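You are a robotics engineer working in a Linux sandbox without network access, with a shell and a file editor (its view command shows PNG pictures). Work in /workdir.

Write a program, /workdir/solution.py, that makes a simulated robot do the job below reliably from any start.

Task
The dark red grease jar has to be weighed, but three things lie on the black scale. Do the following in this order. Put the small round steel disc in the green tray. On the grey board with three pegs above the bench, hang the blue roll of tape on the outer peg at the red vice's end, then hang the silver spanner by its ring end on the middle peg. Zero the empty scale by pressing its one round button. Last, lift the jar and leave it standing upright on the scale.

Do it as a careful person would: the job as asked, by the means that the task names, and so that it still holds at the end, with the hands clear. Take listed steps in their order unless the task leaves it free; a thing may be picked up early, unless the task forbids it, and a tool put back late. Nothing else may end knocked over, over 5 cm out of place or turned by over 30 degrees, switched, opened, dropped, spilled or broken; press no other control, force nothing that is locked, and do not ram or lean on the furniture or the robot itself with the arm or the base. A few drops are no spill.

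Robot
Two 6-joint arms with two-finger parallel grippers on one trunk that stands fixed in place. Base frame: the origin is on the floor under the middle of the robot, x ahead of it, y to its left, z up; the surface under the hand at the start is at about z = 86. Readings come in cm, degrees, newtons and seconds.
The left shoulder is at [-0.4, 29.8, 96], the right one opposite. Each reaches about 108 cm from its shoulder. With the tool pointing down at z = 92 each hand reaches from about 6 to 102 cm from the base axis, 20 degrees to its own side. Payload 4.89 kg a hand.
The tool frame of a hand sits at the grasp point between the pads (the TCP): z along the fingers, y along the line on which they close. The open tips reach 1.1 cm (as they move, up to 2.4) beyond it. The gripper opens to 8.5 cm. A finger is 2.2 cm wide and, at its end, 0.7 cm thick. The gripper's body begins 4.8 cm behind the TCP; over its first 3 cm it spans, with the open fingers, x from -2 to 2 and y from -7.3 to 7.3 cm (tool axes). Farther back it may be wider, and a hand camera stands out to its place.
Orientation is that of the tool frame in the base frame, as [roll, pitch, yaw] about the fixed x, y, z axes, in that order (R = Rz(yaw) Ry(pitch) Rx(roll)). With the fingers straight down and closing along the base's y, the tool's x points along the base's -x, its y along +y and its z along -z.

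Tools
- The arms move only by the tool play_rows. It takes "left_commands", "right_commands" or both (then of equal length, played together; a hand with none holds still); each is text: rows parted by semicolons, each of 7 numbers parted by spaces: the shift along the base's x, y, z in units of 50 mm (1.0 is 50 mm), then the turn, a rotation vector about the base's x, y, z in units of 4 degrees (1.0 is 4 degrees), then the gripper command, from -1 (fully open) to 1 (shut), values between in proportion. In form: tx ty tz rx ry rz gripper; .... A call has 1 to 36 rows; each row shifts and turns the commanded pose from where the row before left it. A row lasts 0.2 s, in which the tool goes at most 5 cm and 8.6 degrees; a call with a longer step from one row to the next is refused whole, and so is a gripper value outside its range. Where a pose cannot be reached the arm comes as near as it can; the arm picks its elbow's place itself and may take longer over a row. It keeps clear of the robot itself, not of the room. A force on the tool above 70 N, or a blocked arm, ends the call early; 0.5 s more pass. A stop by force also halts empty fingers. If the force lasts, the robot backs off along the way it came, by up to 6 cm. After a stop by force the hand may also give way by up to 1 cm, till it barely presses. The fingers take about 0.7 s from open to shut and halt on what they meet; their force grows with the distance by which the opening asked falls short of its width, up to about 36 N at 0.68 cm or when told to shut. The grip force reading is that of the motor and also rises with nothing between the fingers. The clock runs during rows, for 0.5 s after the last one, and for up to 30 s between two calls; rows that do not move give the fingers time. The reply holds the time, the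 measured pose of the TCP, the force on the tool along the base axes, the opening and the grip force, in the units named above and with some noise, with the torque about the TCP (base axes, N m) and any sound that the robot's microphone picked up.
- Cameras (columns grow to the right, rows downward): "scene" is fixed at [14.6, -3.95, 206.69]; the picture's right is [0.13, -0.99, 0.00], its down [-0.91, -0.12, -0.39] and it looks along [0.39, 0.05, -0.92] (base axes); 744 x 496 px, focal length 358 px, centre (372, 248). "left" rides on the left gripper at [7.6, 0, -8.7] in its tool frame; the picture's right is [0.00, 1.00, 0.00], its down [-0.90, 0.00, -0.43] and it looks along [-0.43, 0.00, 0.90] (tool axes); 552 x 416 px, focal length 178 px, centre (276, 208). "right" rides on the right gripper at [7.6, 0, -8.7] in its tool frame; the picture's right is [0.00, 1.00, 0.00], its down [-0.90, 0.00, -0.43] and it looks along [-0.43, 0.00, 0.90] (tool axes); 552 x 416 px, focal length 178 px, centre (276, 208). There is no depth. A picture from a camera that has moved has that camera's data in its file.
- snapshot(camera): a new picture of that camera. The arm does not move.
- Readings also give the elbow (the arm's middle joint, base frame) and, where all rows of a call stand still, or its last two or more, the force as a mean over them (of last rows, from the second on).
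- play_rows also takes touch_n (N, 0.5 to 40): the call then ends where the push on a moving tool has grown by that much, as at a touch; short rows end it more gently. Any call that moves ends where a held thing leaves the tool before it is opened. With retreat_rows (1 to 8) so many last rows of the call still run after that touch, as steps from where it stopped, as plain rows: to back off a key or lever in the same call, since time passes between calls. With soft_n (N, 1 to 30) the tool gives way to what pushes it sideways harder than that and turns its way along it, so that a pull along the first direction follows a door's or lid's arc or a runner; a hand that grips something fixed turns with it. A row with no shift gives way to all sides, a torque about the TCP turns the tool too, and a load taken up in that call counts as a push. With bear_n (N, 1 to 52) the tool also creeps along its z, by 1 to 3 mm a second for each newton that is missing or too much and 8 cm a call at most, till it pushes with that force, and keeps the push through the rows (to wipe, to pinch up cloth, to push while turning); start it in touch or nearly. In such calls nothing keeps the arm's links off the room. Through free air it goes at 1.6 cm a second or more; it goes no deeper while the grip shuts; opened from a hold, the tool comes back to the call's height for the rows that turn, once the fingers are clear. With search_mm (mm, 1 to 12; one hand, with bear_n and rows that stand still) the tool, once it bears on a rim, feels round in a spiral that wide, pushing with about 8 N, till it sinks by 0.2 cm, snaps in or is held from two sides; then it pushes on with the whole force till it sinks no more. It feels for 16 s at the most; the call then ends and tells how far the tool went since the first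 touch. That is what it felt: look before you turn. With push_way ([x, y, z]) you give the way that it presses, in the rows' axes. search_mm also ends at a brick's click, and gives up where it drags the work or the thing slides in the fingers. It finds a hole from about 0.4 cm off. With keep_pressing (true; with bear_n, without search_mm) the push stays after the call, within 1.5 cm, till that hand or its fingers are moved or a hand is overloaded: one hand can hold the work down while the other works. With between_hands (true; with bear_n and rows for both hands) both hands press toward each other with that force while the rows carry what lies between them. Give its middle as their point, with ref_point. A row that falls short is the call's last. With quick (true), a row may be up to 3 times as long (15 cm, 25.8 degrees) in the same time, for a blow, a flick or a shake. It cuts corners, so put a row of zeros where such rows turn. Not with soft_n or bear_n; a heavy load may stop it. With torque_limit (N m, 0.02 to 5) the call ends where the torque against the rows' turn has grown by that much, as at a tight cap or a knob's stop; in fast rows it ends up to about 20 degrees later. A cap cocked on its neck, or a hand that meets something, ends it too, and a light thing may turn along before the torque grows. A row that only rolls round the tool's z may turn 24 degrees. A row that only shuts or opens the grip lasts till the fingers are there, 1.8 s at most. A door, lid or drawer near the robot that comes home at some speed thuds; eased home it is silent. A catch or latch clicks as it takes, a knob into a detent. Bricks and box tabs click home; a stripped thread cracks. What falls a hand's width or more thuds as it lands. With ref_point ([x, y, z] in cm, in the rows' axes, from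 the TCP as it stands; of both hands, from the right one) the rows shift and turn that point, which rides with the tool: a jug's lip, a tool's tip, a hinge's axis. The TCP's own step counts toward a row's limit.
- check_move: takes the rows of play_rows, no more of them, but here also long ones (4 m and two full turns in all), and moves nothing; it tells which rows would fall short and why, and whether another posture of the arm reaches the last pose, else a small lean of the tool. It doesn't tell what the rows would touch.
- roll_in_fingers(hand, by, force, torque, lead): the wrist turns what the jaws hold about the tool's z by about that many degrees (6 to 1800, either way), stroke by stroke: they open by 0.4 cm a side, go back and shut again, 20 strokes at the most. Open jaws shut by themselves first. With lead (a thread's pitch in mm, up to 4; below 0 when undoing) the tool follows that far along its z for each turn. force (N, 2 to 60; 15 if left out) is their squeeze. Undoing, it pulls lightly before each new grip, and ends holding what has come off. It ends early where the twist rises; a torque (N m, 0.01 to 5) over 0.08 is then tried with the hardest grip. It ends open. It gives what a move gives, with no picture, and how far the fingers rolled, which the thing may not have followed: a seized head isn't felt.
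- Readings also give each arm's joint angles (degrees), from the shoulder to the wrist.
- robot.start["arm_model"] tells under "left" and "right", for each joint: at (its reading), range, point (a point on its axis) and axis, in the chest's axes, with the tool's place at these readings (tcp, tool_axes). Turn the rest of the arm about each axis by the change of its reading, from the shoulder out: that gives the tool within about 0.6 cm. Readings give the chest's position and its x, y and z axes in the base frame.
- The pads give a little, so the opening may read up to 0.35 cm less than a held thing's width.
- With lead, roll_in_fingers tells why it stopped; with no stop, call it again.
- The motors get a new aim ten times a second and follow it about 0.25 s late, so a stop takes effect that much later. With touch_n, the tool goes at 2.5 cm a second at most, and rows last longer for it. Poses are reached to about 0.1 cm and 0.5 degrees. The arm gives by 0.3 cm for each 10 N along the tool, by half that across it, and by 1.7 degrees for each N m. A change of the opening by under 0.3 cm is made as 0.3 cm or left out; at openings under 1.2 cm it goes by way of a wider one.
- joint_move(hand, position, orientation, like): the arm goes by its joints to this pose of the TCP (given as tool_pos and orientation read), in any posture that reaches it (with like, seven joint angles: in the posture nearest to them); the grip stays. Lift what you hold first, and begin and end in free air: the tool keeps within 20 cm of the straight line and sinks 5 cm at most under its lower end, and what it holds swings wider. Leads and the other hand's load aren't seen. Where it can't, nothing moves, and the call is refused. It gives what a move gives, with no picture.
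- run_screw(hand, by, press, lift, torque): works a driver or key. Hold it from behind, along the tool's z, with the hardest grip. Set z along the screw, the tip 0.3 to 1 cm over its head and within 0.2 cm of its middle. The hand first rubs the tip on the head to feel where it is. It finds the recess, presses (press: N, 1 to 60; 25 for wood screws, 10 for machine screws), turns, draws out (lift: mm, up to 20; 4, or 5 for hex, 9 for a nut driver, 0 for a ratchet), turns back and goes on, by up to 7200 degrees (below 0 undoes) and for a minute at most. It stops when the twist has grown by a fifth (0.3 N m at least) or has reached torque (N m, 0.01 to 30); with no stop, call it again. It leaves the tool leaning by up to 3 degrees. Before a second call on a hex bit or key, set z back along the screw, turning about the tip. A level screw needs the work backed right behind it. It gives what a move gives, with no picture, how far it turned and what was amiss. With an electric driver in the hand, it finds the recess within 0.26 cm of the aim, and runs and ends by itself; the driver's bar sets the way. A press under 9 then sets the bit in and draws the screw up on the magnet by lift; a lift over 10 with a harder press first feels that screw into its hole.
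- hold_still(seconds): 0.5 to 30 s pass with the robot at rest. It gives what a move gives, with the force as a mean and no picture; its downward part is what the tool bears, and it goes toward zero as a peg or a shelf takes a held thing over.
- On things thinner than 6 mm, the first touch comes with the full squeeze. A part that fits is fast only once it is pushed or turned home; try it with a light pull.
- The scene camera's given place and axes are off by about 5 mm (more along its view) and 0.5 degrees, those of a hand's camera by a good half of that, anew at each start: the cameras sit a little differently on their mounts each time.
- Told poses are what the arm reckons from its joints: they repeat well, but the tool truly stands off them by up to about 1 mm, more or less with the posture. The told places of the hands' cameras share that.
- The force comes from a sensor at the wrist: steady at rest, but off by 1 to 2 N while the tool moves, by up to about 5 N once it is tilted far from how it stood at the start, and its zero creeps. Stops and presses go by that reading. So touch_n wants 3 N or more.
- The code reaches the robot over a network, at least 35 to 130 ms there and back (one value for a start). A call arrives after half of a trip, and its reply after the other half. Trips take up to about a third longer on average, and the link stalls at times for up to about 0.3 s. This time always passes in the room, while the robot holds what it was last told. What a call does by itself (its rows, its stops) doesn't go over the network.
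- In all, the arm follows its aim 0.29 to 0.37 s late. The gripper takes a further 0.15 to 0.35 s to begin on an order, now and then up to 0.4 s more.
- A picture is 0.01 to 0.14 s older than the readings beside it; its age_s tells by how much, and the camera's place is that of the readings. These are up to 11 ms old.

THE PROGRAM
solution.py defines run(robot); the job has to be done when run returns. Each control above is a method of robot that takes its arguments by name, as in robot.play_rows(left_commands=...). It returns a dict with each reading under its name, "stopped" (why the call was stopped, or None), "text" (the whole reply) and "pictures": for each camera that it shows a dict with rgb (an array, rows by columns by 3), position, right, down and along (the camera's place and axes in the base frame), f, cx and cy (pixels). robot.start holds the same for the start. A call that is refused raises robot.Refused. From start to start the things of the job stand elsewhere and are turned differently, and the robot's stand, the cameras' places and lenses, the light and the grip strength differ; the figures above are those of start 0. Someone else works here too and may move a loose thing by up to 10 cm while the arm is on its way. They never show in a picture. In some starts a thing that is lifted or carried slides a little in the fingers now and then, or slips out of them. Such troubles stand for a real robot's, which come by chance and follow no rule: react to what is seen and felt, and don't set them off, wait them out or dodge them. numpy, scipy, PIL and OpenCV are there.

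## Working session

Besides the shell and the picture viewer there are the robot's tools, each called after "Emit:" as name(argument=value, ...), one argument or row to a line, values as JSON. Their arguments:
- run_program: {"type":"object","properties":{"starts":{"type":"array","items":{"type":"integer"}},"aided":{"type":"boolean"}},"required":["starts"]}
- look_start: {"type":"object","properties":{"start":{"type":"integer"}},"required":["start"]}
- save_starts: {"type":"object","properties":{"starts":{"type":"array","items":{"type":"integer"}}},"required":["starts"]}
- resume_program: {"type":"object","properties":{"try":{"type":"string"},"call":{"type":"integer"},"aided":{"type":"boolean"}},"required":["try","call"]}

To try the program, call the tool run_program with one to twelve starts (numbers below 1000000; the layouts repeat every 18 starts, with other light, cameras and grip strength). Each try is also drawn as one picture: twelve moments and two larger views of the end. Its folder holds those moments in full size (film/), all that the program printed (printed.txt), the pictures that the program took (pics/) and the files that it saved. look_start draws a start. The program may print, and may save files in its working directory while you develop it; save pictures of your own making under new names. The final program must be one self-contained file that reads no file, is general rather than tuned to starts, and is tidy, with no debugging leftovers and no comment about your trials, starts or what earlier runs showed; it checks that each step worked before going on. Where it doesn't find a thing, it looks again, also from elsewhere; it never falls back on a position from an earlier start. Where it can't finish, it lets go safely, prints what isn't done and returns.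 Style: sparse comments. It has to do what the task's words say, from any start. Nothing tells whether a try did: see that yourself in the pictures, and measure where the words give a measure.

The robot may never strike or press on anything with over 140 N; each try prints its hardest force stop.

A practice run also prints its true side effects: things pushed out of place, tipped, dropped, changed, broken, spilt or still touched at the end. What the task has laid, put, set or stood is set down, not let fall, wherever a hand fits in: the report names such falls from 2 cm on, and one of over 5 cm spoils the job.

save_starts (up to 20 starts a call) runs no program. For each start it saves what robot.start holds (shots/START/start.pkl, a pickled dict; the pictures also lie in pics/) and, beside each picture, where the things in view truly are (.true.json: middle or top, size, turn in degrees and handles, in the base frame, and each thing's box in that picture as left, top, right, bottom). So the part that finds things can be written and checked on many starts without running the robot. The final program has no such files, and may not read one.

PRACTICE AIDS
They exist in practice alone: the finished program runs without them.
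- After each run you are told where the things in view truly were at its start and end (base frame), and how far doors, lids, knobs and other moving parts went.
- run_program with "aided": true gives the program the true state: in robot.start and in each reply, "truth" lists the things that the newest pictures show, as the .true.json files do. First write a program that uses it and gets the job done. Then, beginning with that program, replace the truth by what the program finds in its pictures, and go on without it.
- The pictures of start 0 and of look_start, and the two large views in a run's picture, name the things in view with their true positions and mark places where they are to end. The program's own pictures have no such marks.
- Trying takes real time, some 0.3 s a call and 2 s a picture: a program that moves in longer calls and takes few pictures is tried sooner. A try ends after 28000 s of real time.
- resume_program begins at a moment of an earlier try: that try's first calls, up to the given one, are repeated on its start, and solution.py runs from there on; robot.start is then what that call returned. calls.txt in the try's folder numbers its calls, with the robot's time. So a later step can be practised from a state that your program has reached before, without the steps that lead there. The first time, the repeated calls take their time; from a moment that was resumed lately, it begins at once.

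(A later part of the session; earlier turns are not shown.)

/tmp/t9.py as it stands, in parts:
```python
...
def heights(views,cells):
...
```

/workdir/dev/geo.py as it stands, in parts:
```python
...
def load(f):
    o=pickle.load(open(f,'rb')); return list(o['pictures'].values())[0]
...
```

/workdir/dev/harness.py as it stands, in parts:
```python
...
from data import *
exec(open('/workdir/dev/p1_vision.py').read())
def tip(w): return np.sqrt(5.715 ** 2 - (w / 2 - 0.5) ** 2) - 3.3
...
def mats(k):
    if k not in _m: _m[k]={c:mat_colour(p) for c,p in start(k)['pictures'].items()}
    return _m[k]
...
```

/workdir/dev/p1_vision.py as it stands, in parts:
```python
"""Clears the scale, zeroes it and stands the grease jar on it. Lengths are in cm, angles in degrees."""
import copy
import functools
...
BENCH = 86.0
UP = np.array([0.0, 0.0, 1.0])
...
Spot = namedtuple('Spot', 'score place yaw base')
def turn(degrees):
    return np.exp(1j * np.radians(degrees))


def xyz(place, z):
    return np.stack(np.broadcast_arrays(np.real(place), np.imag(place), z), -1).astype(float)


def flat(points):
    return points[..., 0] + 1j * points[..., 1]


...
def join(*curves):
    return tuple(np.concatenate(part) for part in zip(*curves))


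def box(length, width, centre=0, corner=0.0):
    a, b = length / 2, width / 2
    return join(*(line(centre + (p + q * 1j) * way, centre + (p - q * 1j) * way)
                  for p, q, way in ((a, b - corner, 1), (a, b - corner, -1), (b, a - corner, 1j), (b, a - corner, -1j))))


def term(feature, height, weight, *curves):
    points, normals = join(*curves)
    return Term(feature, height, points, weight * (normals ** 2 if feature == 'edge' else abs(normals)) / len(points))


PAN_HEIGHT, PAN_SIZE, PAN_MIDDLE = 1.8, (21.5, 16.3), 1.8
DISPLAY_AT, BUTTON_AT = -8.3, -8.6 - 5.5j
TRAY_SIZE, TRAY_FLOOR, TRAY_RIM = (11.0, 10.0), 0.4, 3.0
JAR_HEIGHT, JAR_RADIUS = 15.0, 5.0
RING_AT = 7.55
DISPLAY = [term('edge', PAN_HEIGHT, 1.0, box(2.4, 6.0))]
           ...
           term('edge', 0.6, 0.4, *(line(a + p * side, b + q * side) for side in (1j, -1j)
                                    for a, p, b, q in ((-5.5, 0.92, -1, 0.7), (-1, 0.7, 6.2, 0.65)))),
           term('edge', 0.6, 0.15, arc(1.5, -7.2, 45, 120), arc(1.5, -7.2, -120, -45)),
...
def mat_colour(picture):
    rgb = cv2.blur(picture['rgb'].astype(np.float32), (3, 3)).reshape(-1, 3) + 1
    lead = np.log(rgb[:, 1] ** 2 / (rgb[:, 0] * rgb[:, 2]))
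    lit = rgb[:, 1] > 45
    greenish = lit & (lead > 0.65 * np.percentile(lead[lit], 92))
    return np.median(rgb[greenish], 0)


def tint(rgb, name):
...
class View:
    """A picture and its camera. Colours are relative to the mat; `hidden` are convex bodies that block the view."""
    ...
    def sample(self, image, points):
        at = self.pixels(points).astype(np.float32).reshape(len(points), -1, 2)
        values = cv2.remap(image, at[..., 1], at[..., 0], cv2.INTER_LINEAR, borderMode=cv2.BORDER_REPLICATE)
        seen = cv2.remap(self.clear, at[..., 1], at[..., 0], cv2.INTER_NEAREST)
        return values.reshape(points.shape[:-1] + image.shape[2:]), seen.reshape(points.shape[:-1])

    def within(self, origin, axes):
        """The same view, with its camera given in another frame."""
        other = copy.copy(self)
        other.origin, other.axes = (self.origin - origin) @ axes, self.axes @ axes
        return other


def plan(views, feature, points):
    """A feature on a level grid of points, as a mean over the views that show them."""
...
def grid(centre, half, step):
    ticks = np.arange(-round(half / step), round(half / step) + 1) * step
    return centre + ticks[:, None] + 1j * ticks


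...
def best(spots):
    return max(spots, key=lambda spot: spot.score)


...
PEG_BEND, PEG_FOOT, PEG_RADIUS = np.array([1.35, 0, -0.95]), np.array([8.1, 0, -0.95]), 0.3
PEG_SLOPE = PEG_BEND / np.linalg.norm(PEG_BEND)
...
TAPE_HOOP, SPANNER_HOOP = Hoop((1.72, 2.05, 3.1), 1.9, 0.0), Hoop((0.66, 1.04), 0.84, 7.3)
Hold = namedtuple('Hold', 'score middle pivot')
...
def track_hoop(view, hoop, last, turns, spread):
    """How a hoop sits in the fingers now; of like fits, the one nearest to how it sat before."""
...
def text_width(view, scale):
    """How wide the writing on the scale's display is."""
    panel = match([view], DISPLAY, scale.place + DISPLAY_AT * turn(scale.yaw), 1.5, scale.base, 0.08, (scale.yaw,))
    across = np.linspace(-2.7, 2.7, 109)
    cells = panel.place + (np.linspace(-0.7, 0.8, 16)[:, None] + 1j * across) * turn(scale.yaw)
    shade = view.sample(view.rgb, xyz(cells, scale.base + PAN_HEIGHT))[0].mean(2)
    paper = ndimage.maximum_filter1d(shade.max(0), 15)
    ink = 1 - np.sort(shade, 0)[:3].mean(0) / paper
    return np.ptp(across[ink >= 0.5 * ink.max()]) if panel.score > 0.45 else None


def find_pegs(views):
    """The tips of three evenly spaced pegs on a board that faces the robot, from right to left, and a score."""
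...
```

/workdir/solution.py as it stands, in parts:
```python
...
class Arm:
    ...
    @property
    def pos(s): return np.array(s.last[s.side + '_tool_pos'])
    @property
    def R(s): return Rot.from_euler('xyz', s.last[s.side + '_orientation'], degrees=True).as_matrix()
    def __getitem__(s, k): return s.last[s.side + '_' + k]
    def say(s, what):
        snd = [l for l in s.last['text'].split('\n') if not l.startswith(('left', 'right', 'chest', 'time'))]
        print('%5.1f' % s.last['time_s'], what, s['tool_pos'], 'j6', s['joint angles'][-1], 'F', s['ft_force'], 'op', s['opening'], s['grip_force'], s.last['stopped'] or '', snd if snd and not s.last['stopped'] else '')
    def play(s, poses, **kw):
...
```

```bash
cd /workdir; python - <<'E'
s=open('dev/p1_vision.py').read()
for n in ('SCALE','BUTTON','TRAY','JAR','DISC','TAPE','SPANNER','DISPLAY'):
    s=s.replace('\n%s = [term'%n,'\n%s_SHAPE = [term'%n)
s=s.replace('match([view], DISPLAY,','match([view], DISPLAY_SHAPE,')
import re
out=[];ind=0
for l in s.split('\n'):
    m=re.match(r'(\w+_SHAPE = \[)',l)
    if m: ind=len(m.group(1))
    elif ind and l.lstrip().startswith('term('): l=' '*ind+l.lstrip()
    elif ind and l.lstrip().startswith('for a, p'): l=' '*6+l
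    else: ind=0
    out.append(l)
s='\n'.join(out)
s+='''

def carve(views, cells):
    """An upper bound on the height of what stands on the bench: space in front of bare mat is empty."""
    space = xyz(cells[..., None], BENCH + np.arange(23))
    empty = np.zeros(space.shape[:-1], bool)
    for view in views:
        bare = cv2.erode(cv2.medianBlur(np.uint8(tint(view.rgb, 'mat') > 0.4), 5), np.ones((5, 5)))
        empty |= np.multiply(*view.sample(bare, space)) > 0
    patches, _ = ndimage.label(ndimage.binary_opening(empty[..., 0], np.ones((3, 3))))
    mat = np.argwhere(patches == 1 + np.bincount(patches.ravel(), minlength=2)[1:].argmax())
    bench = cv2.fillConvexPoly(np.zeros(cells.shape, np.uint8), cv2.convexHull(mat[:, ::-1].astype(np.int32)), 1)
    return np.cumprod(~empty, 2).sum(2) * ndimage.binary_erosion(bench)
'''
open('dev/p1_vision.py','w').write(s)
E
cat > dev/p2_job.py <<'E'


# ---------------------------------------------------------------- the arms

class Setback(Exception):
    """Something went wrong that another try may put right."""


class Slip(Setback):
    """The held thing has left the fingers."""


class Failure(Exception):
    """The job cannot be finished."""


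def wrap(degrees):
    return (degrees + 180) % 360 - 180


def tool_axes(spin, lift):
    """Pointing down with the camera toward the robot, then spun about the vertical, then raised to point ahead."""
    return Rotation.from_euler('zy', [spin, -lift], degrees=True).as_matrix() @ np.diag([-1.0, 1.0, -1.0])


def tips(opening):
    """The point between the fingertips in the tool's axes; they swing forward as they shut."""
    return UP * (np.sqrt(5.715 ** 2 - (opening / 2 - 0.5) ** 2) - 3.3)


WIDE_OPEN = 8.5
CAMERA = np.array([7.6, 0.0, -8.7])


class Arm:
    def __init__(self, robot, side):
        self.robot, self.side = robot, side
        self.mat = mat_colour(robot.start['pictures'][side])
        self.foot = 6 + (42j if side == 'left' else -42j)
        self.asked, self.load = WIDE_OPEN, None
        self.read(robot.start)

    def read(self, reply):
        def reading(name):
            return np.array(reply[f'{self.side}_{name}'], float)

        self.position, self.force, self.opening = reading('tool_pos'), reading('ft_force'), float(reading('opening'))
        self.axes = Rotation.from_euler('xyz', reading('orientation'), degrees=True).as_matrix()
        self.bearing, *_, roll = reading('joint angles')
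        self.lift = np.degrees(np.arctan2(self.axes[0, 2], -self.axes[2, 2]))
        level = Rotation.from_euler('y', self.lift, degrees=True).apply(-self.axes[:, 0])
        self.spin = self.bearing - roll + wrap(np.angle(flat(level), deg=True) - self.bearing + roll)
        if self.load and ('left the tool' in (reply.get('stopped') or '') or self.opening < self.load.width - 0.7):
            raise Slip(f'the {self.load.name} slipped out of the fingers')

    def point(self, at):
        return self.position + self.axes @ at

    def play(self, rows, **options):
        grip = 1 - 2 * self.asked / WIDE_OPEN
        text = ';'.join(' '.join(f'{value:.5f}' for value in (*row, grip)) for row in rows)
        reply = self.robot.play_rows(**{f'{self.side}_commands': text}, **options)
        self.read(reply)
        return reply['stopped']

    def move(self, place, spin=None, lift=None, at=np.zeros(3), step=4.0, touch=None):
        """Takes the tool's point `at` straight to a place. Tells whether a touch of so many newtons ended it."""
        start = np.r_[self.point(at), self.spin, self.lift]
        goal = np.r_[place, self.spin if spin is None else spin, self.lift if lift is None else lift]
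        way, angle = np.linalg.norm((goal - start)[:3]), np.linalg.norm((goal - start)[3:])
        count = 1 + int(max(way / step, angle / 7, (way + np.radians(angle) * np.linalg.norm(at)) / 4.2))
        poses = np.linspace(start, goal, count + 1)[1:]
        for first in range(0, count, 36):
            rows, position, axes = [], self.position, self.axes
            for pose in poses[first:first + 36]:
                next_axes = tool_axes(*pose[3:])
                shift = pose[:3] - next_axes @ at - position
                twist = Rotation.from_matrix(next_axes @ axes.T).as_rotvec(degrees=True)
                shift *= min(1, 4.9 / (np.linalg.norm(shift) + 1e-9))
                twist *= min(1, 8.4 / (np.linalg.norm(twist) + 1e-9))
                rows.append(np.r_[shift / 5, twist / 4])
                position, axes = position + shift, Rotation.from_rotvec(twist, degrees=True).as_matrix() @ axes
            stopped = self.play(rows, **({'touch_n': touch} if touch else {}))
            if stopped and not touch:
                raise Setback(f'the {self.side} arm was stopped on its way')
            if stopped:
                break
        if np.abs(goal[3:] - [self.spin, self.lift]).max() < 1.5:
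            self.spin, self.lift = goal[3:]
        return bool(stopped)

    def shift(self, by, **options):
        return self.move(self.position + by, **options)

    def lower(self, least, most, force=3.0, step=0.1):
        """Sinks gently till it touches. Tells whether that was after a way between the two given."""
        top = self.position
        for _ in range(2):
            if not self.move(top - most * UP, step=step, touch=force):
                return False
            if top[2] - self.position[2] >= least:
                return True
        return False

    def set_opening(self, width):
        self.load = None
        if width != self.asked:
            self.asked = width
            self.play([np.zeros(6)])

    def rest(self, seconds):
        self.read(self.robot.hold_still(seconds=seconds))

    def view(self, picture=None):
        picture = picture or self.robot.snapshot(camera=self.side)['pictures'][self.side]
        half, tip = self.opening / 2, tips(self.opening)[2]
        pad = 1.4, [(half - 0.3, tip + 0.3), (half + 1.1, tip + 0.3), (half - 0.3, tip - 3.8), (half + 2.2, tip - 3.8)]
        links = 1.9, [(half - 0.4, tip - 3.9), (half + 2.4, tip - 3.9), (7, -6.5), (1, -5.5), (5, -9)]
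        palm = 2.5, [(-4, -5.5), (4, -5.5), (-4, -9), (4, -9)]
        bodies = [np.array([(x, side * y, z) for x in (-depth, depth) for y, z in corners])
                  for depth, corners in (pad, links, palm) for side in (1, -1)]
        return View(picture, self.mat, [self.position + body @ self.axes.T for body in bodies])

    def parts(self, opening):
        """The hand and its load as rows of x, y, z in the tool's axes, a radius, and the reach below that point."""
        half, tip = opening / 2, tips(opening)[2]
        parts = [(0, 0, -9, 4.2, 4.2), (0, 0, -15, 4.5, 4.5), (0, 0, -24, 7, 7), (8.2, 0, -9.5, 2, 2), (-4.5, 0, -9.5, 1.5, 1.5)]
        for side in (1, -1):
            parts += [(x, side * (half + 0.4), tip, 0.45, 0) for x in (-0.7, 0, 0.7)]
            parts += [(0, side * (half + 1.2), tip - 4.5, 1.6, 1.6), (0, side * 5.3, -6.3, 2, 1.5)]
        if self.load:
            parts.append((0, 0, tip, self.load.radius, self.load.grip_height))
        return np.array(parts)

    def spare_reach(self, position, axes):
        wrist = position - 24.2 * axes[:, 2]
        out = np.sqrt(max(abs(flat(wrist) - self.foot) ** 2 - 13.4 ** 2, 0))
        return 80.5 - np.hypot(out - 10 * abs(axes[2, 2]), wrist[2] - 96)

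    def park(self):
        self.shift(UP * max(0, BENCH + 32 - self.position[2]))
        self.move(xyz(self.foot + 24, BENCH + 49), 0, 0)


# ---------------------------------------------------------------- the things

class Thing:
    def __init__(self, name, shape, pixel, yaws, score, height, radius, width=0.0, opening=0.0, grip_height=0.0, grip_at=0.0):
        self.name, self.shape, self.pixel, self.yaws, self.score = name, shape, pixel, yaws, score
        self.height, self.radius = height, radius
        self.width, self.opening, self.grip_height, self.grip_at = width, opening, grip_height, grip_at


SCALE = Thing('scale', SCALE_SHAPE, 0.22, range(-180, 180, 6), 0.54, PAN_HEIGHT, 13.5)
TRAY = Thing('tray', TRAY_SHAPE, 0.25, range(0, 180, 8), 0.58, TRAY_RIM, 7.4)
JAR = Thing('jar', JAR_SHAPE, 0.16, (0,), 0.52, JAR_HEIGHT, 5.0, width=4.0, opening=7.0, grip_height=13.6)
DISC = Thing('disc', DISC_SHAPE, 0.13, (0,), 0.72, 1.0, 1.6, width=3.17, opening=4.8, grip_height=0.1)
TAPE = Thing('tape', TAPE_SHAPE, 0.13, (0,), 0.6, 1.9, 3.1, width=6.05, opening=7.8, grip_height=0.15)
SPANNER = Thing('spanner', SPANNER_SHAPE, 0.14, range(-180, 180, 3), 0.55, 0.9, 9.5, width=1.32, opening=3.2,
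                grip_at=RING_AT - SPANNER_HOOP.lever)

# The way of a hoop's middle from the peg's tip, with the hoop's lift; and how far it then sinks onto the peg.
Hanging = namedtuple('Hanging', 'hoop route sink below release yaws score')
HANGING = {
    TAPE: Hanging(TAPE_HOOP, np.array([(-2.2, 0, -0.45, 82), (3.6, 0, -0.45, 84)]), (0.9, 2.9), 1.4, WIDE_OPEN, (0,), 0.35),
    SPANNER: Hanging(SPANNER_HOOP, np.array([(*(-1.7 * PEG_SLOPE), 55), (*(0.8 * PEG_SLOPE), 55), (1.35, 0, -0.9, 72),
                                             (2.1, 0, -0.95, 82), (3.9, 0, -0.95, 84)]),
                     (-0.3, 1.2), 7.9, 3.5, range(-15, 16, 3), 0.33)}
BOARD_SPIN = 173
BOARD_AXES = np.array([[0.0, 0.0, -1.0], [0.0, 1.0, 0.0], [1.0, 0.0, 0.0]])
STANCES = [(spin, 0) for spin in range(-90, 91, 10)] + [(0, 25), (0, 38)]
WORKSPACE = grid(60, 52, 1.0)
TRIES = 7


def inside(spot, size, places, margin=0.0):
    local = (places - spot.place) / turn(spot.yaw)
    return (abs(local.real) < size[0] / 2 + margin) & (abs(local.imag) < size[1] / 2 + margin)


def bumps(thing, spot):
    """A thing as upright cylinders: rows of x, y, radius and top."""
    if thing is SCALE:
        pieces = [(box(*PAN_SIZE, corner=1)[0][::3], 0.4, PAN_HEIGHT), (grid(0, 6, 6).ravel(), 2, PAN_HEIGHT),
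                  (BUTTON_AT, 0.8, PAN_HEIGHT + 0.25)]
    elif thing is TRAY:
        pieces = [(box(*TRAY_SIZE)[0][::2], 0.25, TRAY_RIM)]
    elif thing is JAR:
        pieces = [(0j, 5.3, 11.5), (0j, 3.6, 13.5), (0j, 2.3, JAR_HEIGHT)]
    elif thing is SPANNER:
        pieces = [(np.arange(-8.0, 8.1), 1.1, thing.height)]
    else:
        pieces = [(0j, thing.radius, thing.height)]
    return np.array([(place.real, place.imag, radius, spot.base + top) for places, radius, top in pieces
                     for place in np.atleast_1d(spot.place + places * turn(spot.yaw))])


def gaps(parts, position, axes, columns):
    """The level and the upright gap between each part of a hand and each cylinder."""
    centres = position + parts[:, :3] @ axes.T
    level = abs(flat(centres)[:, None] - flat(columns)) - parts[:, 3:4] - columns[:, 2]
    return level, (centres[:, 2] - parts[:, 4])[:, None] - columns[:, 3]


# ---------------------------------------------------------------- the job

class Job:
    def __init__(self, robot):
        self.robot = robot
        self.left, self.right = Arm(robot, 'left'), Arm(robot, 'right')
        self.scene_mat = mat_colour(robot.start['pictures']['scene'])
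        self.heights = np.zeros(WORKSPACE.shape)
        self.where, self.pegs, self.front = {}, {}, np.inf
        self.setbacks = 0

    # ------------------------------------------------------------ knowing the room

    def survey(self):
        pictures = self.robot.start['pictures']
        views = [View(pictures['scene'], self.scene_mat)] + [arm.view(pictures[arm.side]) for arm in self.arms]
        guesses = {thing: match(views, thing.shape, 58, 52, BENCH, 0.4, thing.yaws) for thing in (SCALE, TRAY, JAR)}
        self.left.park()
        arm = self.right
        for x, y, z, lift in ((60, -24, 138, 60), (60, 4, 138, 60), (62, -18, 130, 80), (62, 16, 130, 80), (56, -6, 146, 70)):
            arm.move([x, y, z], BOARD_SPIN, lift)
            views.append(arm.view())
            score, pegs = find_pegs(views[-2:]) if len(views) > 4 else (0, None)
            if score > 0.4:
                break
        else:
            raise Failure('the three pegs were not found')
        red = plan(views, 'red', xyz(WORKSPACE, BENCH + 5))
        vice = [(red * np.exp(-abs(WORKSPACE - flat(peg)) / 12)).sum() for peg in pegs[::2]]
        if max(vice) < 2 * min(vice) + 1:
            raise Failure('the red vice was not found')
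        self.pegs = {SPANNER: self.measure_peg(pegs[1]), TAPE: self.measure_peg(pegs[2 * np.argmax(vice)])}
        self.front = min(peg[0] for peg in self.pegs.values())
        self.leave_board(arm)
        for y in (-24, 8):
            arm.move([self.front - 30, y, BENCH + 32], BOARD_SPIN, 25)
            views.append(arm.view())
        self.heights = carve(views, WORKSPACE)
        for thing, guess in guesses.items():
            self.note(thing, guess)

    @property
    def arms(self):
        return self.left, self.right

    def measure_peg(self, guess):
        """Seen with the hand turned as it will be for hanging, so that the camera's mounting error drops out."""
        arm, views = self.right, []
        for offset in ((-4, 6, 0), (-4, -6, 0), (-6, 4, 3), (-6, -4, -2)):
            arm.move(guess + offset, BOARD_SPIN, 55, at=np.array([SPANNER_HOOP.lever, 0, 2]))
            arm.rest(0.5)
            views.append(arm.view())
            if len(views) > 1:
                score, peg = fit_outline(views, peg_outline, guess, 1.4)
                if score > 0.45:
                    return fit_outline(views, peg_outline, peg, 0.4)[1]
        raise Failure('a peg could not be made out from close by')

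    def note(self, thing, spot):
        self.where[thing] = spot
        size = {SCALE: PAN_SIZE, TRAY: TRAY_SIZE, JAR: (10, 10)}.get(thing)
        if size and spot.score >= thing.score:
            self.heights[inside(spot, size, WORKSPACE, 2.5)] = 0

    def spot(self, thing, view, near, radius, yaws=None):
        def on_scale(places):
            return inside(self.where[SCALE], PAN_SIZE, places)

        surfaces = [(BENCH, None)] if thing in (SCALE, TRAY) else \
            [(BENCH + PAN_HEIGHT, on_scale), (BENCH, lambda places: ~on_scale(places))]
        return best(match([view], thing.shape, near, radius, base, thing.pixel, yaws or thing.yaws, allowed)
                    for base, allowed in surfaces)

    def still_there(self, thing, view, radius):
        """The thing where it was last seen, give or take the radius, or None."""
        last = self.where[thing]
        yaws = [last.yaw + 3 * k for k in range(-2, 3)] if len(thing.yaws) > 1 else thing.yaws
        seen = match([view], thing.shape, last.place, radius + 0.5, last.base, thing.pixel, yaws)
        return seen if seen.score >= 0.85 * thing.score and abs(seen.place - last.place) <= radius else None

    def scene(self):
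        return View(self.robot.snapshot(camera='scene')['pictures']['scene'], self.scene_mat)

    def glance(self, *views):
        """Keeps track of the jar and the tray, which stand in the hand's way."""
        for thing in (JAR, TRAY):
            seen = best(self.spot(thing, view, self.where[thing].place, 13) for view in views)
            if seen.score >= thing.score and abs(seen.place - self.where[thing].place) > 2.5:
                self.note(thing, seen)

    def search_places(self, thing):
        last = self.where.get(thing, self.where[SCALE]).place
        yield last
        hint = best(match([self.scene()], thing.shape, 58, 52, base, 0.3, thing.yaws) for base in (BENCH, BENCH + PAN_HEIGHT))
        if hint.score >= 0.8 * thing.score:
            yield hint.place
        stations = [x + 1j * y for x in np.linspace(28, self.front - 6, 5) for y in (-32, -12, 8, 28)]
        yield from sorted(stations, key=lambda place: abs(place - last))

    def find(self, arm, thing):
        """Looks from straight above where the thing was, then farther and farther off."""
        distance = {SCALE: 32, JAR: 37}.get(thing, 26)
        for place in self.search_places(thing):
            for _ in range(3):
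                view = self.look(arm, place, distance)
                seen = self.spot(thing, view, place, 15)
                centred, place = abs(seen.place - place) < (2 if thing is JAR else 6), seen.place
                if centred and seen.score >= thing.score:
                    self.note(thing, seen)
                    return view
                if centred or seen.score < 0.75 * thing.score:
                    break
        raise Failure(f'the {thing.name} was not found')

    # ------------------------------------------------------------ getting about

    def columns(self, skip=()):
        tops = ndimage.grey_dilation(self.heights * ndimage.binary_opening(self.heights > 0, np.ones((3, 3))), 3)[::2, ::2]
        fixed = np.c_[xyz(WORKSPACE[::2, ::2][tops > 0], 1.5), BENCH + tops[tops > 0]]
        return np.vstack([fixed] + [bumps(thing, spot) for thing, spot in self.where.items() if thing not in skip])

    def spare(self, arm, position, axes):
        """Below zero where the arm falls short, or its wrist could rise into the pegs."""
        return min(arm.spare_reach(position, axes), self.front - 9 - (position - 24.2 * axes[:, 2])[0])

    def stance(self, arm, place, opening, options, skip=()):
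        """Of the given spins and lifts, the one that leaves the hand most room with its fingertips at a place."""
        columns, parts = self.columns(skip), arm.parts(opening)
        columns = columns[columns[:, 3] > place[2] - 0.05]

        def cost(option):
            axes = tool_axes(*option)
            position = place - axes @ tips(opening)
            room = np.maximum(*gaps(parts, position, axes, columns)).min(1, initial=1.5)
            return (((1.5 - room) ** 2).sum() + 1e3 * max(0, -self.spare(arm, position + 5 * UP, axes))
                    + 0.002 * abs(option[0]) + 0.6 * option[1])

        return min(options, key=cost)

    def rise_needed(self, arm, poses, at, skip):
        columns, parts, rise = self.columns((arm.load, *skip)), arm.parts(arm.opening), 0.0
        for *place, spin, lift in poses:
            axes = tool_axes(spin, lift)
            level, upright = gaps(parts, place - axes @ at, axes, columns)
            rise = max(rise, (1.3 - upright)[level < 1.3].max(initial=0))
        return rise

    def leave_board(self, arm):
        arm.shift([min(0, self.front - 16 - arm.position[0]), 0, 0])

    def travel(self, arm, place, spin, lift, at, skip=()):
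        """Up, across and down, no higher than what stands on the way asks for."""
        goal = np.r_[place, spin, lift]
        if arm.lift > 45:
            self.leave_board(arm)
            arm.move([min(place[0], self.front - 22), place[1], BENCH + 28 - (tool_axes(spin, lift) @ (tips(0) - at))[2]], spin, lift, at)
        start = np.r_[arm.point(at), arm.spin, arm.lift]
        poses = np.linspace(start, goal, 25)
        poses[:, 2] = max(start[2], goal[2])
        poses[:, 2] += self.rise_needed(arm, poses, at, skip)
        if poses[0, 2] > start[2] + 0.3:
            arm.move(poses[0, :3], at=at, step=2)
        arm.move(poses[-1, :3], spin, lift, at, step=2.5 if arm.load else 4)
        tight = self.rise_needed(arm, [goal], at, skip) > 1.3
        if poses[-1, 2] > goal[2] + 0.3 and arm.move(place, spin, lift, at, *((0.5, 8) if tight else (2.5,))):
            raise Setback('the hand met something on its way down')

    def look(self, arm, place, distance):
        at, target = CAMERA + distance * UP, xyz(place, BENCH)

        def pose(spin, lift):
            return target + UP * self.rise_needed(arm, [(*target, spin, lift)], at, ())

        def shortfall(option):
            axes = tool_axes(*option)
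            return max(0, -self.spare(arm, pose(*option) - axes @ at, axes))

        spin, lift = min([(0, 0), (0, 15), (0, 25), (0, 38)], key=shortfall)
        self.travel(arm, pose(spin, lift), spin, lift, at)
        return arm.view()

    # ------------------------------------------------------------ picking up and setting down

    def grip_point(self, thing):
        spot = self.where[thing]
        return xyz(spot.place + thing.grip_at * turn(spot.yaw), spot.base + thing.grip_height)

    def spanner_spin(self, arm):
        """With the ring under the camera, within the wrist's range."""
        return arm.bearing + np.clip(wrap(self.where[SPANNER].yaw + 180 - arm.bearing), -170, 170)

    def pick(self, arm, thing):
        self.glance(self.find(arm, thing), self.scene())
        options = [(self.spanner_spin(arm), lift) for lift in (0, 15, 25)] if thing is SPANNER else STANCES
        spin, lift = self.stance(arm, self.grip_point(thing), thing.opening, options, (thing,))
        arm.set_opening(thing.opening)
        at, above, first = tips(thing.opening), thing.height - thing.grip_height + 1.0, self.where[thing]
        self.travel(arm, self.grip_point(thing) + (above + 3.5) * UP, spin, lift, at)
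        for leeway, height in ((1.4, above), (0.6, 0.6 if thing is not JAR else 0)):
            seen = self.still_there(thing, arm.view(), leeway)
            if seen is None:
                raise Setback(f'the {thing.name} has moved')
            self.note(thing, seen)
            aim = xyz(first.place, first.base + thing.grip_height) if thing is JAR else self.grip_point(thing)
            if thing is SPANNER:
                spin += np.clip(wrap(seen.yaw + 180 - spin), -4, 4)
            if arm.move(aim + height * UP, spin, lift, at, step=0.3, touch=6):
                raise Setback(f'the hand met something over the {thing.name}')
        if thing is not JAR:
            if not arm.lower(-0.1 - 0.03 * lift, 1.6):
                raise Setback(f'the fingers did not find the surface beside the {thing.name}')
            arm.shift(UP * (thing.grip_height + (tips(thing.width) - at)[2]))
        arm.set_opening(0)
        if abs(arm.opening - thing.width) > 0.3:
            arm.set_opening(thing.opening)
            raise Setback(f'the fingers missed the {thing.name}')
        arm.load = thing
        arm.shift(UP * (3.6 if thing is JAR else 3), step=1)

    def set_down(self, arm, place, surface):
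        thing = arm.load
        if (arm.move(xyz(place, surface + thing.grip_height + 1.6), at=tips(thing.width), step=0.4, touch=8)
                or not arm.lower(0, 2.5, force=5 if thing is JAR else 3)):
            arm.shift(3 * UP, step=1)
            raise Setback(f'the {thing.name} did not come to rest where it should')
        self.where[thing] = Spot(0, place, self.where[thing].yaw, surface)
        arm.set_opening(thing.opening - 0.3)
        arm.shift(7 * UP, step=2)

    def put_back(self, arm):
        """Sets the held thing down where it came from."""
        thing, spot = arm.load, self.where[arm.load]
        place = self.grip_point(thing)
        options = [(wrap(spot.yaw + 180), 0)] if thing is SPANNER else STANCES
        self.travel(arm, place + 4 * UP, *self.stance(arm, place, thing.opening, options, (thing,)), tips(thing.width))
        self.set_down(arm, flat(place), spot.base)

    def recover(self, setback):
        """Leaves the hands empty and free."""
        for arm in self.arms:
            if arm.load and not isinstance(setback, Slip):
                try:
                    self.put_back(arm)
                except Setback:
                    pass
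            thing = arm.load
            if thing:
                self.where[thing] = Spot(0, flat(arm.point(tips(0))), 0, BENCH)
                arm.set_opening(thing.opening)
            if arm.lift < 45 and arm.position[2] < BENCH + 25:
                arm.shift(5 * UP, step=1.5)

    def persist(self, step):
        for self.setbacks in range(TRIES):
            try:
                return step()
            except Setback as setback:
                print(f'Trying again: {setback}.')
                self.recover(setback)
        raise Failure(f'it went wrong {TRIES} times')

    # ------------------------------------------------------------ the steps

    def store_disc(self):
        arm, floor = self.right, BENCH + TRAY_FLOOR
        if self.where[SCALE].score < SCALE.score or not self.setbacks:
            self.find(arm, SCALE)
        if self.setbacks > 3 and DISC in self.where and inside(self.where[TRAY], TRAY_SIZE, self.where[DISC].place):
            self.find(arm, DISC)
            if inside(self.where[TRAY], TRAY_SIZE, self.where[DISC].place, -1):
                return
        self.pick(arm, DISC)
        for _ in range(3):
            place = xyz(self.where[TRAY].place, floor)
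            self.travel(arm, place + 4.1 * UP, *self.stance(arm, place, DISC.opening, STANCES, (DISC,)), tips(DISC.width))
            tray = self.still_there(TRAY, arm.view(), 2.0)
            if tray:
                break
            self.find(arm, TRAY)
        else:
            raise Setback('the tray does not stay in place')
        self.note(TRAY, tray)
        self.set_down(arm, tray.place, floor)
        if not self.still_there(DISC, arm.view(), 3.0):
            self.find(arm, DISC)
            if not inside(self.where[TRAY], TRAY_SIZE, self.where[DISC].place, -1):
                raise Setback('the disc is not in the tray')

    def hang(self, thing):
        arm, peg, way = self.right, self.pegs[thing], HANGING[thing]
        self.pick(arm, thing)
        hold = Hold(0, tips(thing.width) + [way.hoop.lever, 0, thing.grip_height - thing.height / 2], 0)
        arm.shift(UP * max(0, BENCH + 27 - arm.position[2]), step=2.5)
        arm.move(peg + [-16, 0, 0], BOARD_SPIN, way.route[0, 3], hold.middle, step=3)
        try:
            for _ in range(4):
                hold = self.aim(arm, way, peg, hold)
                if self.thread(arm, way, peg, hold):
                    break
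            else:
                raise Setback(f'the {thing.name} would not go on its peg')
        except Slip as slip:
            print(f'At the peg {slip}.')
        arm.set_opening(way.release)
        arm.shift([-9, 0, 0], step=2)
        self.where[thing] = Spot(0, flat(peg) - 6, 0, BENCH)
        if not any(self.hangs(arm, thing, side) for side in (0, 5, -5)):
            raise Setback(f'the {thing.name} does not hang on its peg')
        del self.where[thing]

    def in_hand(self, arm):
        return arm.view().within(arm.position, arm.axes)

    def carry_hoop(self, arm, hold, pose, **options):
        return arm.move(pose[:3], BOARD_SPIN, min(pose[3] - hold.pivot, 86), hold.middle, **options)

    def aim(self, arm, way, peg, hold):
        """Measures the hoop against the bare board, then again right before the peg's tip."""
        start = np.r_[peg, 0] + way.route[0]
        self.carry_hoop(arm, hold, start + [-1.5, 5, 0, 0], step=2)
        hold = track_hoop(self.in_hand(arm), way.hoop, hold, 20, 1.2)
        for _ in range(4):
            if hold.score < 0.36 or abs(hold.pivot) > 26:
                raise Setback('it sits badly in the fingers')
            self.carry_hoop(arm, hold, start, step=1.5)
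            last, hold = hold, track_hoop(self.in_hand(arm), way.hoop, hold, 8, 0.6)
            if hold.score >= 0.36 and abs(flat(hold.middle - last.middle)) < 0.2:
                return hold
        raise Setback('it keeps sliding in the fingers')

    def thread(self, arm, way, peg, hold):
        """Follows the peg, yielding to what pushes sideways, and lets it take the weight; or backs out again."""
        def seated():
            return fit_hoop(self.in_hand(arm), way.hoop, hold.middle, hold.pivot, 0.3).score > 0.26

        route = np.r_[peg, 0] + way.route
        poses = np.vstack([np.linspace(a, b, 2 + int(np.linalg.norm((b - a)[:3]) / 0.7))[1:] for a, b in zip(route, route[1:])])
        self.carry_hoop(arm, hold, route[0])
        free, give, passed = arm.force, np.zeros(4), [route[0]]
        for pose in poses:
            passed.append(pose + give)
            stopped = self.carry_hoop(arm, hold, passed[-1], step=0.2, touch=12)
            push = arm.force - free
            if stopped or push[0] < -7:
                break
            if np.hypot(*push[1:]) > 2.5:
                give[1:3] += np.clip(0.025 * push[1:], -0.2, 0.2)
        else:
            if seated() and arm.lower(*way.sink, step=0.08):
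                return True
        for pose in passed[::-1]:
            self.carry_hoop(arm, hold, pose, step=0.4, touch=15)
        return False

    def hangs(self, arm, thing, side):
        peg, way = self.pegs[thing], HANGING[thing]
        if side:
            arm.move(peg + [-11, side, -5], BOARD_SPIN, 80)
        view = arm.view().within(peg + [0, 0, PEG_BEND[2]], BOARD_AXES)
        return any(match([view], thing.shape, -way.below, 2.5, -depth, 0.12, way.yaws).score > way.score for depth in (4.5, 3, 6))

    def shows_zero(self, view):
        width = text_width(view, self.where[SCALE])
        return width is not None and width < 3.4

    def zero_scale(self):
        arm, top = self.right, BENCH + PAN_HEIGHT
        view = self.find(arm, SCALE)
        self.glance(view, self.scene())
        scale = self.where[SCALE]
        if not self.shows_zero(view):
            for thing in (DISC, TAPE, SPANNER, JAR):
                seen = self.spot(thing, view, scale.place, 13)
                if seen.score >= thing.score and seen.base > BENCH:
                    raise Failure(f'the {thing.name} is on the scale')
        place = scale.place + BUTTON_AT * turn(scale.yaw)
        arm.set_opening(0)
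        self.travel(arm, xyz(place, top + 4), *self.stance(arm, xyz(place, top + 0.4), 0, STANCES), tips(0))
        button = match([arm.view()], BUTTON_SHAPE, place, 1.6, top, 0.08, (scale.yaw,))
        if button.score < 0.55:
            raise Setback('the button is not where it should be')
        if (arm.move(xyz(button.place, top + 1.0), at=tips(0), step=0.4, touch=6)
                or not arm.lower(0.6, 2.0, force=13, step=0.06)):
            raise Setback('the button was not felt')
        arm.shift(5 * UP, step=1)
        arm.rest(2.5)
        if not self.shows_zero(arm.view()):
            raise Setback('the scale does not show zero')

    def weigh_jar(self):
        def spare(arm):
            return min(arm.spare_reach(xyz(self.where[thing].place, BENCH + 24), tool_axes(0, 0)) for thing in (JAR, SCALE))

        self.glance(self.scene())
        arm, other = self.right, self.left
        if spare(self.right) < min(3, spare(self.left)):
            arm, other = other, arm
        if other.position[2] < BENCH + 45:
            other.park()
        self.pick(arm, JAR)
        arm.rest(0.5)
        seen = self.spot(SCALE, arm.view(), self.where[SCALE].place, 12)
        if seen.score >= SCALE.score and abs(seen.place - self.where[SCALE].place) > 1.5:
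            self.note(SCALE, seen)
        scale, top = self.where[SCALE], BENCH + PAN_HEIGHT
        place = scale.place + PAN_MIDDLE * turn(scale.yaw)
        stance = self.stance(arm, xyz(place, top + JAR.grip_height), JAR.width, [(arm.spin, 0), (0, 0)], (JAR, SCALE))
        self.travel(arm, xyz(place, top + JAR.grip_height + 1.8), *stance, tips(JAR.width))
        self.set_down(arm, place, top)
        view = self.find(arm, JAR)
        if abs(self.where[JAR].place - place) > 2.5 or self.shows_zero(view):
            raise Setback('the jar does not stand on the pan')

    def withdraw(self):
        for arm in self.arms:
            if arm.lift > 45:
                self.leave_board(arm)
            if arm.position[2] < BENCH + 45 or arm.lift > 45:
                arm.park()


def run(robot):
    job = Job(robot)
    steps = [('put the disc in the tray', job.store_disc),
             ('hang the tape on the outer peg', lambda: job.hang(TAPE)),
             ('hang the spanner on the middle peg', lambda: job.hang(SPANNER)),
             ('zero the scale', job.zero_scale),
             ('stand the jar on the scale', job.weigh_jar)]
    try:
        job.survey()
        while steps:
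            job.persist(steps[0][1])
            del steps[0]
    except (Failure, Setback, robot.Refused) as error:
        print(f'Giving up: {error}. Not done: {"; ".join(name for name, _ in steps)}.')
        with contextlib.suppress(Setback, robot.Refused):
            job.recover(error)
    with contextlib.suppress(Setback, robot.Refused):
        job.withdraw()
    if not steps:
        print('Done.')
E
sed -i 's/^import copy$/import contextlib\nimport copy/' dev/p1_vision.py
cat > dev/p3_log.py <<'E'


import pickle as _pickle, inspect as _inspect, time as _time
_LOG = None; _N = [0, 0.0]
def _f(v):
    if isinstance(v, Thing): return v.name
    if isinstance(v, Arm): return v.side
    if isinstance(v, View): return 'V'
    if isinstance(v, (complex, np.complexfloating)): return '(%.2f %.2f)' % (v.real, v.imag)
    if isinstance(v, (float, np.floating)): return '%.2f' % v
    if isinstance(v, np.ndarray) and v.size > 9: return 'arr'
    if isinstance(v, (tuple, list, np.ndarray)): return '[' + ' '.join(_f(x) for x in v) + ']' if len(v) < 10 else 'seq'
    return str(v)[:60]
def _log(*a): print('%3d %5.1f' % tuple(_N), *a, file=_LOG, flush=True)
def _wrap(owner, name, show=(), state=False):
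    fn = owner[name] if isinstance(owner, dict) else getattr(owner, name)
    def w(*a, **k):
        try: r = fn(*a, **k)
        except Exception as e:
            _log(name, 'RAISED', repr(e)[:150]); raise
        extra = 'pos %s sp %.0f li %.0f F %s op %.2f' % (_f(a[0].position), a[0].spin, a[0].lift, np.round(a[0].force, 1), a[0].opening) if state else ''
        _log(name, *[_f(a[i]) for i in show if i < len(a)], *(['t%g' % k['touch']] if k.get('touch') else []), '->', _f(r), extra); return r
    if isinstance(owner, dict): owner[name] = w
    else: setattr(owner, name, w)
_wrap(Arm, 'move', (1,), True); _wrap(Arm, 'set_opening', (1,), True); _wrap(Arm, 'lower', (1, 2))
for _n, _s in (('spot', (1,)), ('still_there', (1,)), ('stance', (2,)), ('measure_peg', ()), ('thread', ()), ('hangs', (2,)), ('pick', (1, 2)), ('note', (1, 2))): _wrap(Job, _n, _s)
for _n in ('find_pegs', 'track_hoop', 'text_width'): _wrap(globals(), _n)
_fit_hoop = fit_hoop
def fit_hoop(v, h, s, p, spread):
    r = _fit_hoop(v, h, s, p, spread)
    if spread < .35: _log('seated', _f(r))
    return r
_fit_outline = fit_outline
def fit_outline(v, o, s, spread):
    r = _fit_outline(v, o, s, spread)
    if o is peg_outline: _log('peg', _f(r))
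    return r
_match = match
def match(views, shape, *a, **k):
    r = _match(views, shape, *a, **k)
    if shape is BUTTON_SHAPE or a[2] < 0 or a[1] > 40: _log('match', _f(r))
    return r
class _Proxy:
    def __init__(s, r): s._r = r; s.start = r.start; s.Refused = r.Refused; s.pic = 0
    def __getattr__(s, name):
        def call(**k):
            o = getattr(s._r, name)(**k); _N[0] += 1; _N[1] = o.get('time_s', _N[1])
            if name == 'snapshot': s.pic += 1; _log('PIC', s.pic, k['camera'])
            notes = [l for l in o['text'].split('\n') if l.startswith('heard') or 'short' in l or 'limit' in l]
            if notes or (o.get('stopped') and 'as much as' not in o['stopped']): _log('TEXT', str(o.get('stopped'))[:120], str(notes)[:200])
            return o
        return call
_run = run
def run(robot):
    global _LOG
    _LOG = open('log.txt', 'w'); t = _time.process_time()
    _run(_Proxy(robot)); print('sim %.0f s, cpu %.0f s' % (_N[1], _time.process_time() - t))
E
cat > dev/build.sh <<'E'
cd /workdir/dev; cat p1_vision.py p2_job.py $@ > ../solution.py; python -m py_compile ../solution.py
E
sh dev/build.sh p3_log.py; wc -l solution.py
```

```text
1058 solution.py
```

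Emit:
run_program(
  starts=[11],
)

```text
start 11: the program ran to its end; ended at 290 s after 197 calls; force stops 0; side effects: none; picture: runs/007_start11/film.png
truly, at the start (base frame, cm): steel setting disc middle [45.4, -13.4, 88.3], turned -73.0 degrees; green pass tray middle [84.2, -8.7, 87.5], turned 12.0 degrees; insulating tape middle [46.4, -4.0, 88.7], turned -7.0 degrees; right peg top [93.0, -12.0, 132.3], turned -90.0 degrees; spanner middle [57.8, -10.0, 88.2], turned -90.0 degrees; middle peg top [93.0, 4.0, 132.3], turned -90.0 degrees; parts scale tare button middle [42.9, -15.5, 87.9], slid to -0.0 (shut 0.0, open 0.2); grease jar middle [37.1, 8.0, 93.5], turned 8.0 degrees; parts scale pan top [53.3, -10.0, 87.8], turned -90.0 degrees
truly, at the end (base frame, cm): steel setting disc middle [82.3, -9.0, 86.9], turned -80.0 degrees; green pass tray middle [84.2, -8.7, 87.5], turned 12.0 degrees; insulating tape middle [92.6, -12.0, 130.6], turned 94.0 degrees; right peg top [93.0, -12.0, 132.3], turned -90.0 degrees; spanner middle [93.2, 4.0, 124.0], turned 158.0 degrees; middle peg top [93.0, 4.0, 132.3], turned -90.0 degrees; parts scale tare button middle [42.9, -15.5, 87.9], slid to -0.0 (shut 0.0, open 0.2); grease jar middle [37.1, 8.0, 93.5], turned 8.0 degrees; parts scale pan top [53.3, -10.0, 87.8], turned -90.0 degrees
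truly, parts that move: parts scale tare button slides from 0 (shut) to 2 (open) mm: -0 at the start, -0 to -0 on the way, -0 at the end; gauge plunger slides from 0 (shut) to 40 (open) mm: -0 at the start, -0 to -0 on the way, -0 at the end; hand valve lever turns from -20 (shut) to 20 (open) degrees: -20 at the start, -20 to -20 on the way, -20 at the end; throttle knob turns from -90 (shut) to 90 (open) degrees: 90 at the start, 90 to 90 on the way, 90 at the end; test cylinder rod slides from 0 (shut) to 60 (open) mm: 0 at the start, 0 to 0 on the way, 0 at the end; vice jaw slides from 0 (shut) to 80 (open) mm: -0 at the start, -0 to -0 on the way, -0 at the end; vice screw bar turns from 0 (shut) to 200 (open) degrees: -0 at the start, -0 to -0 on the way, -0 at the end
Trying again: the button is not where it should be.
Trying again: the button is not where it should be.
Trying again: the button is not where it should be.
Trying again: the button is not where it should be.
Trying again: the button is not where it should be.
Trying again: the button is not where it should be.
Trying again: the button is not where it should be.
Giving up: it went wrong 7 times. Not done: zero the scale; stand the jar on the scale.
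sim 290 s, cpu 15 s
```

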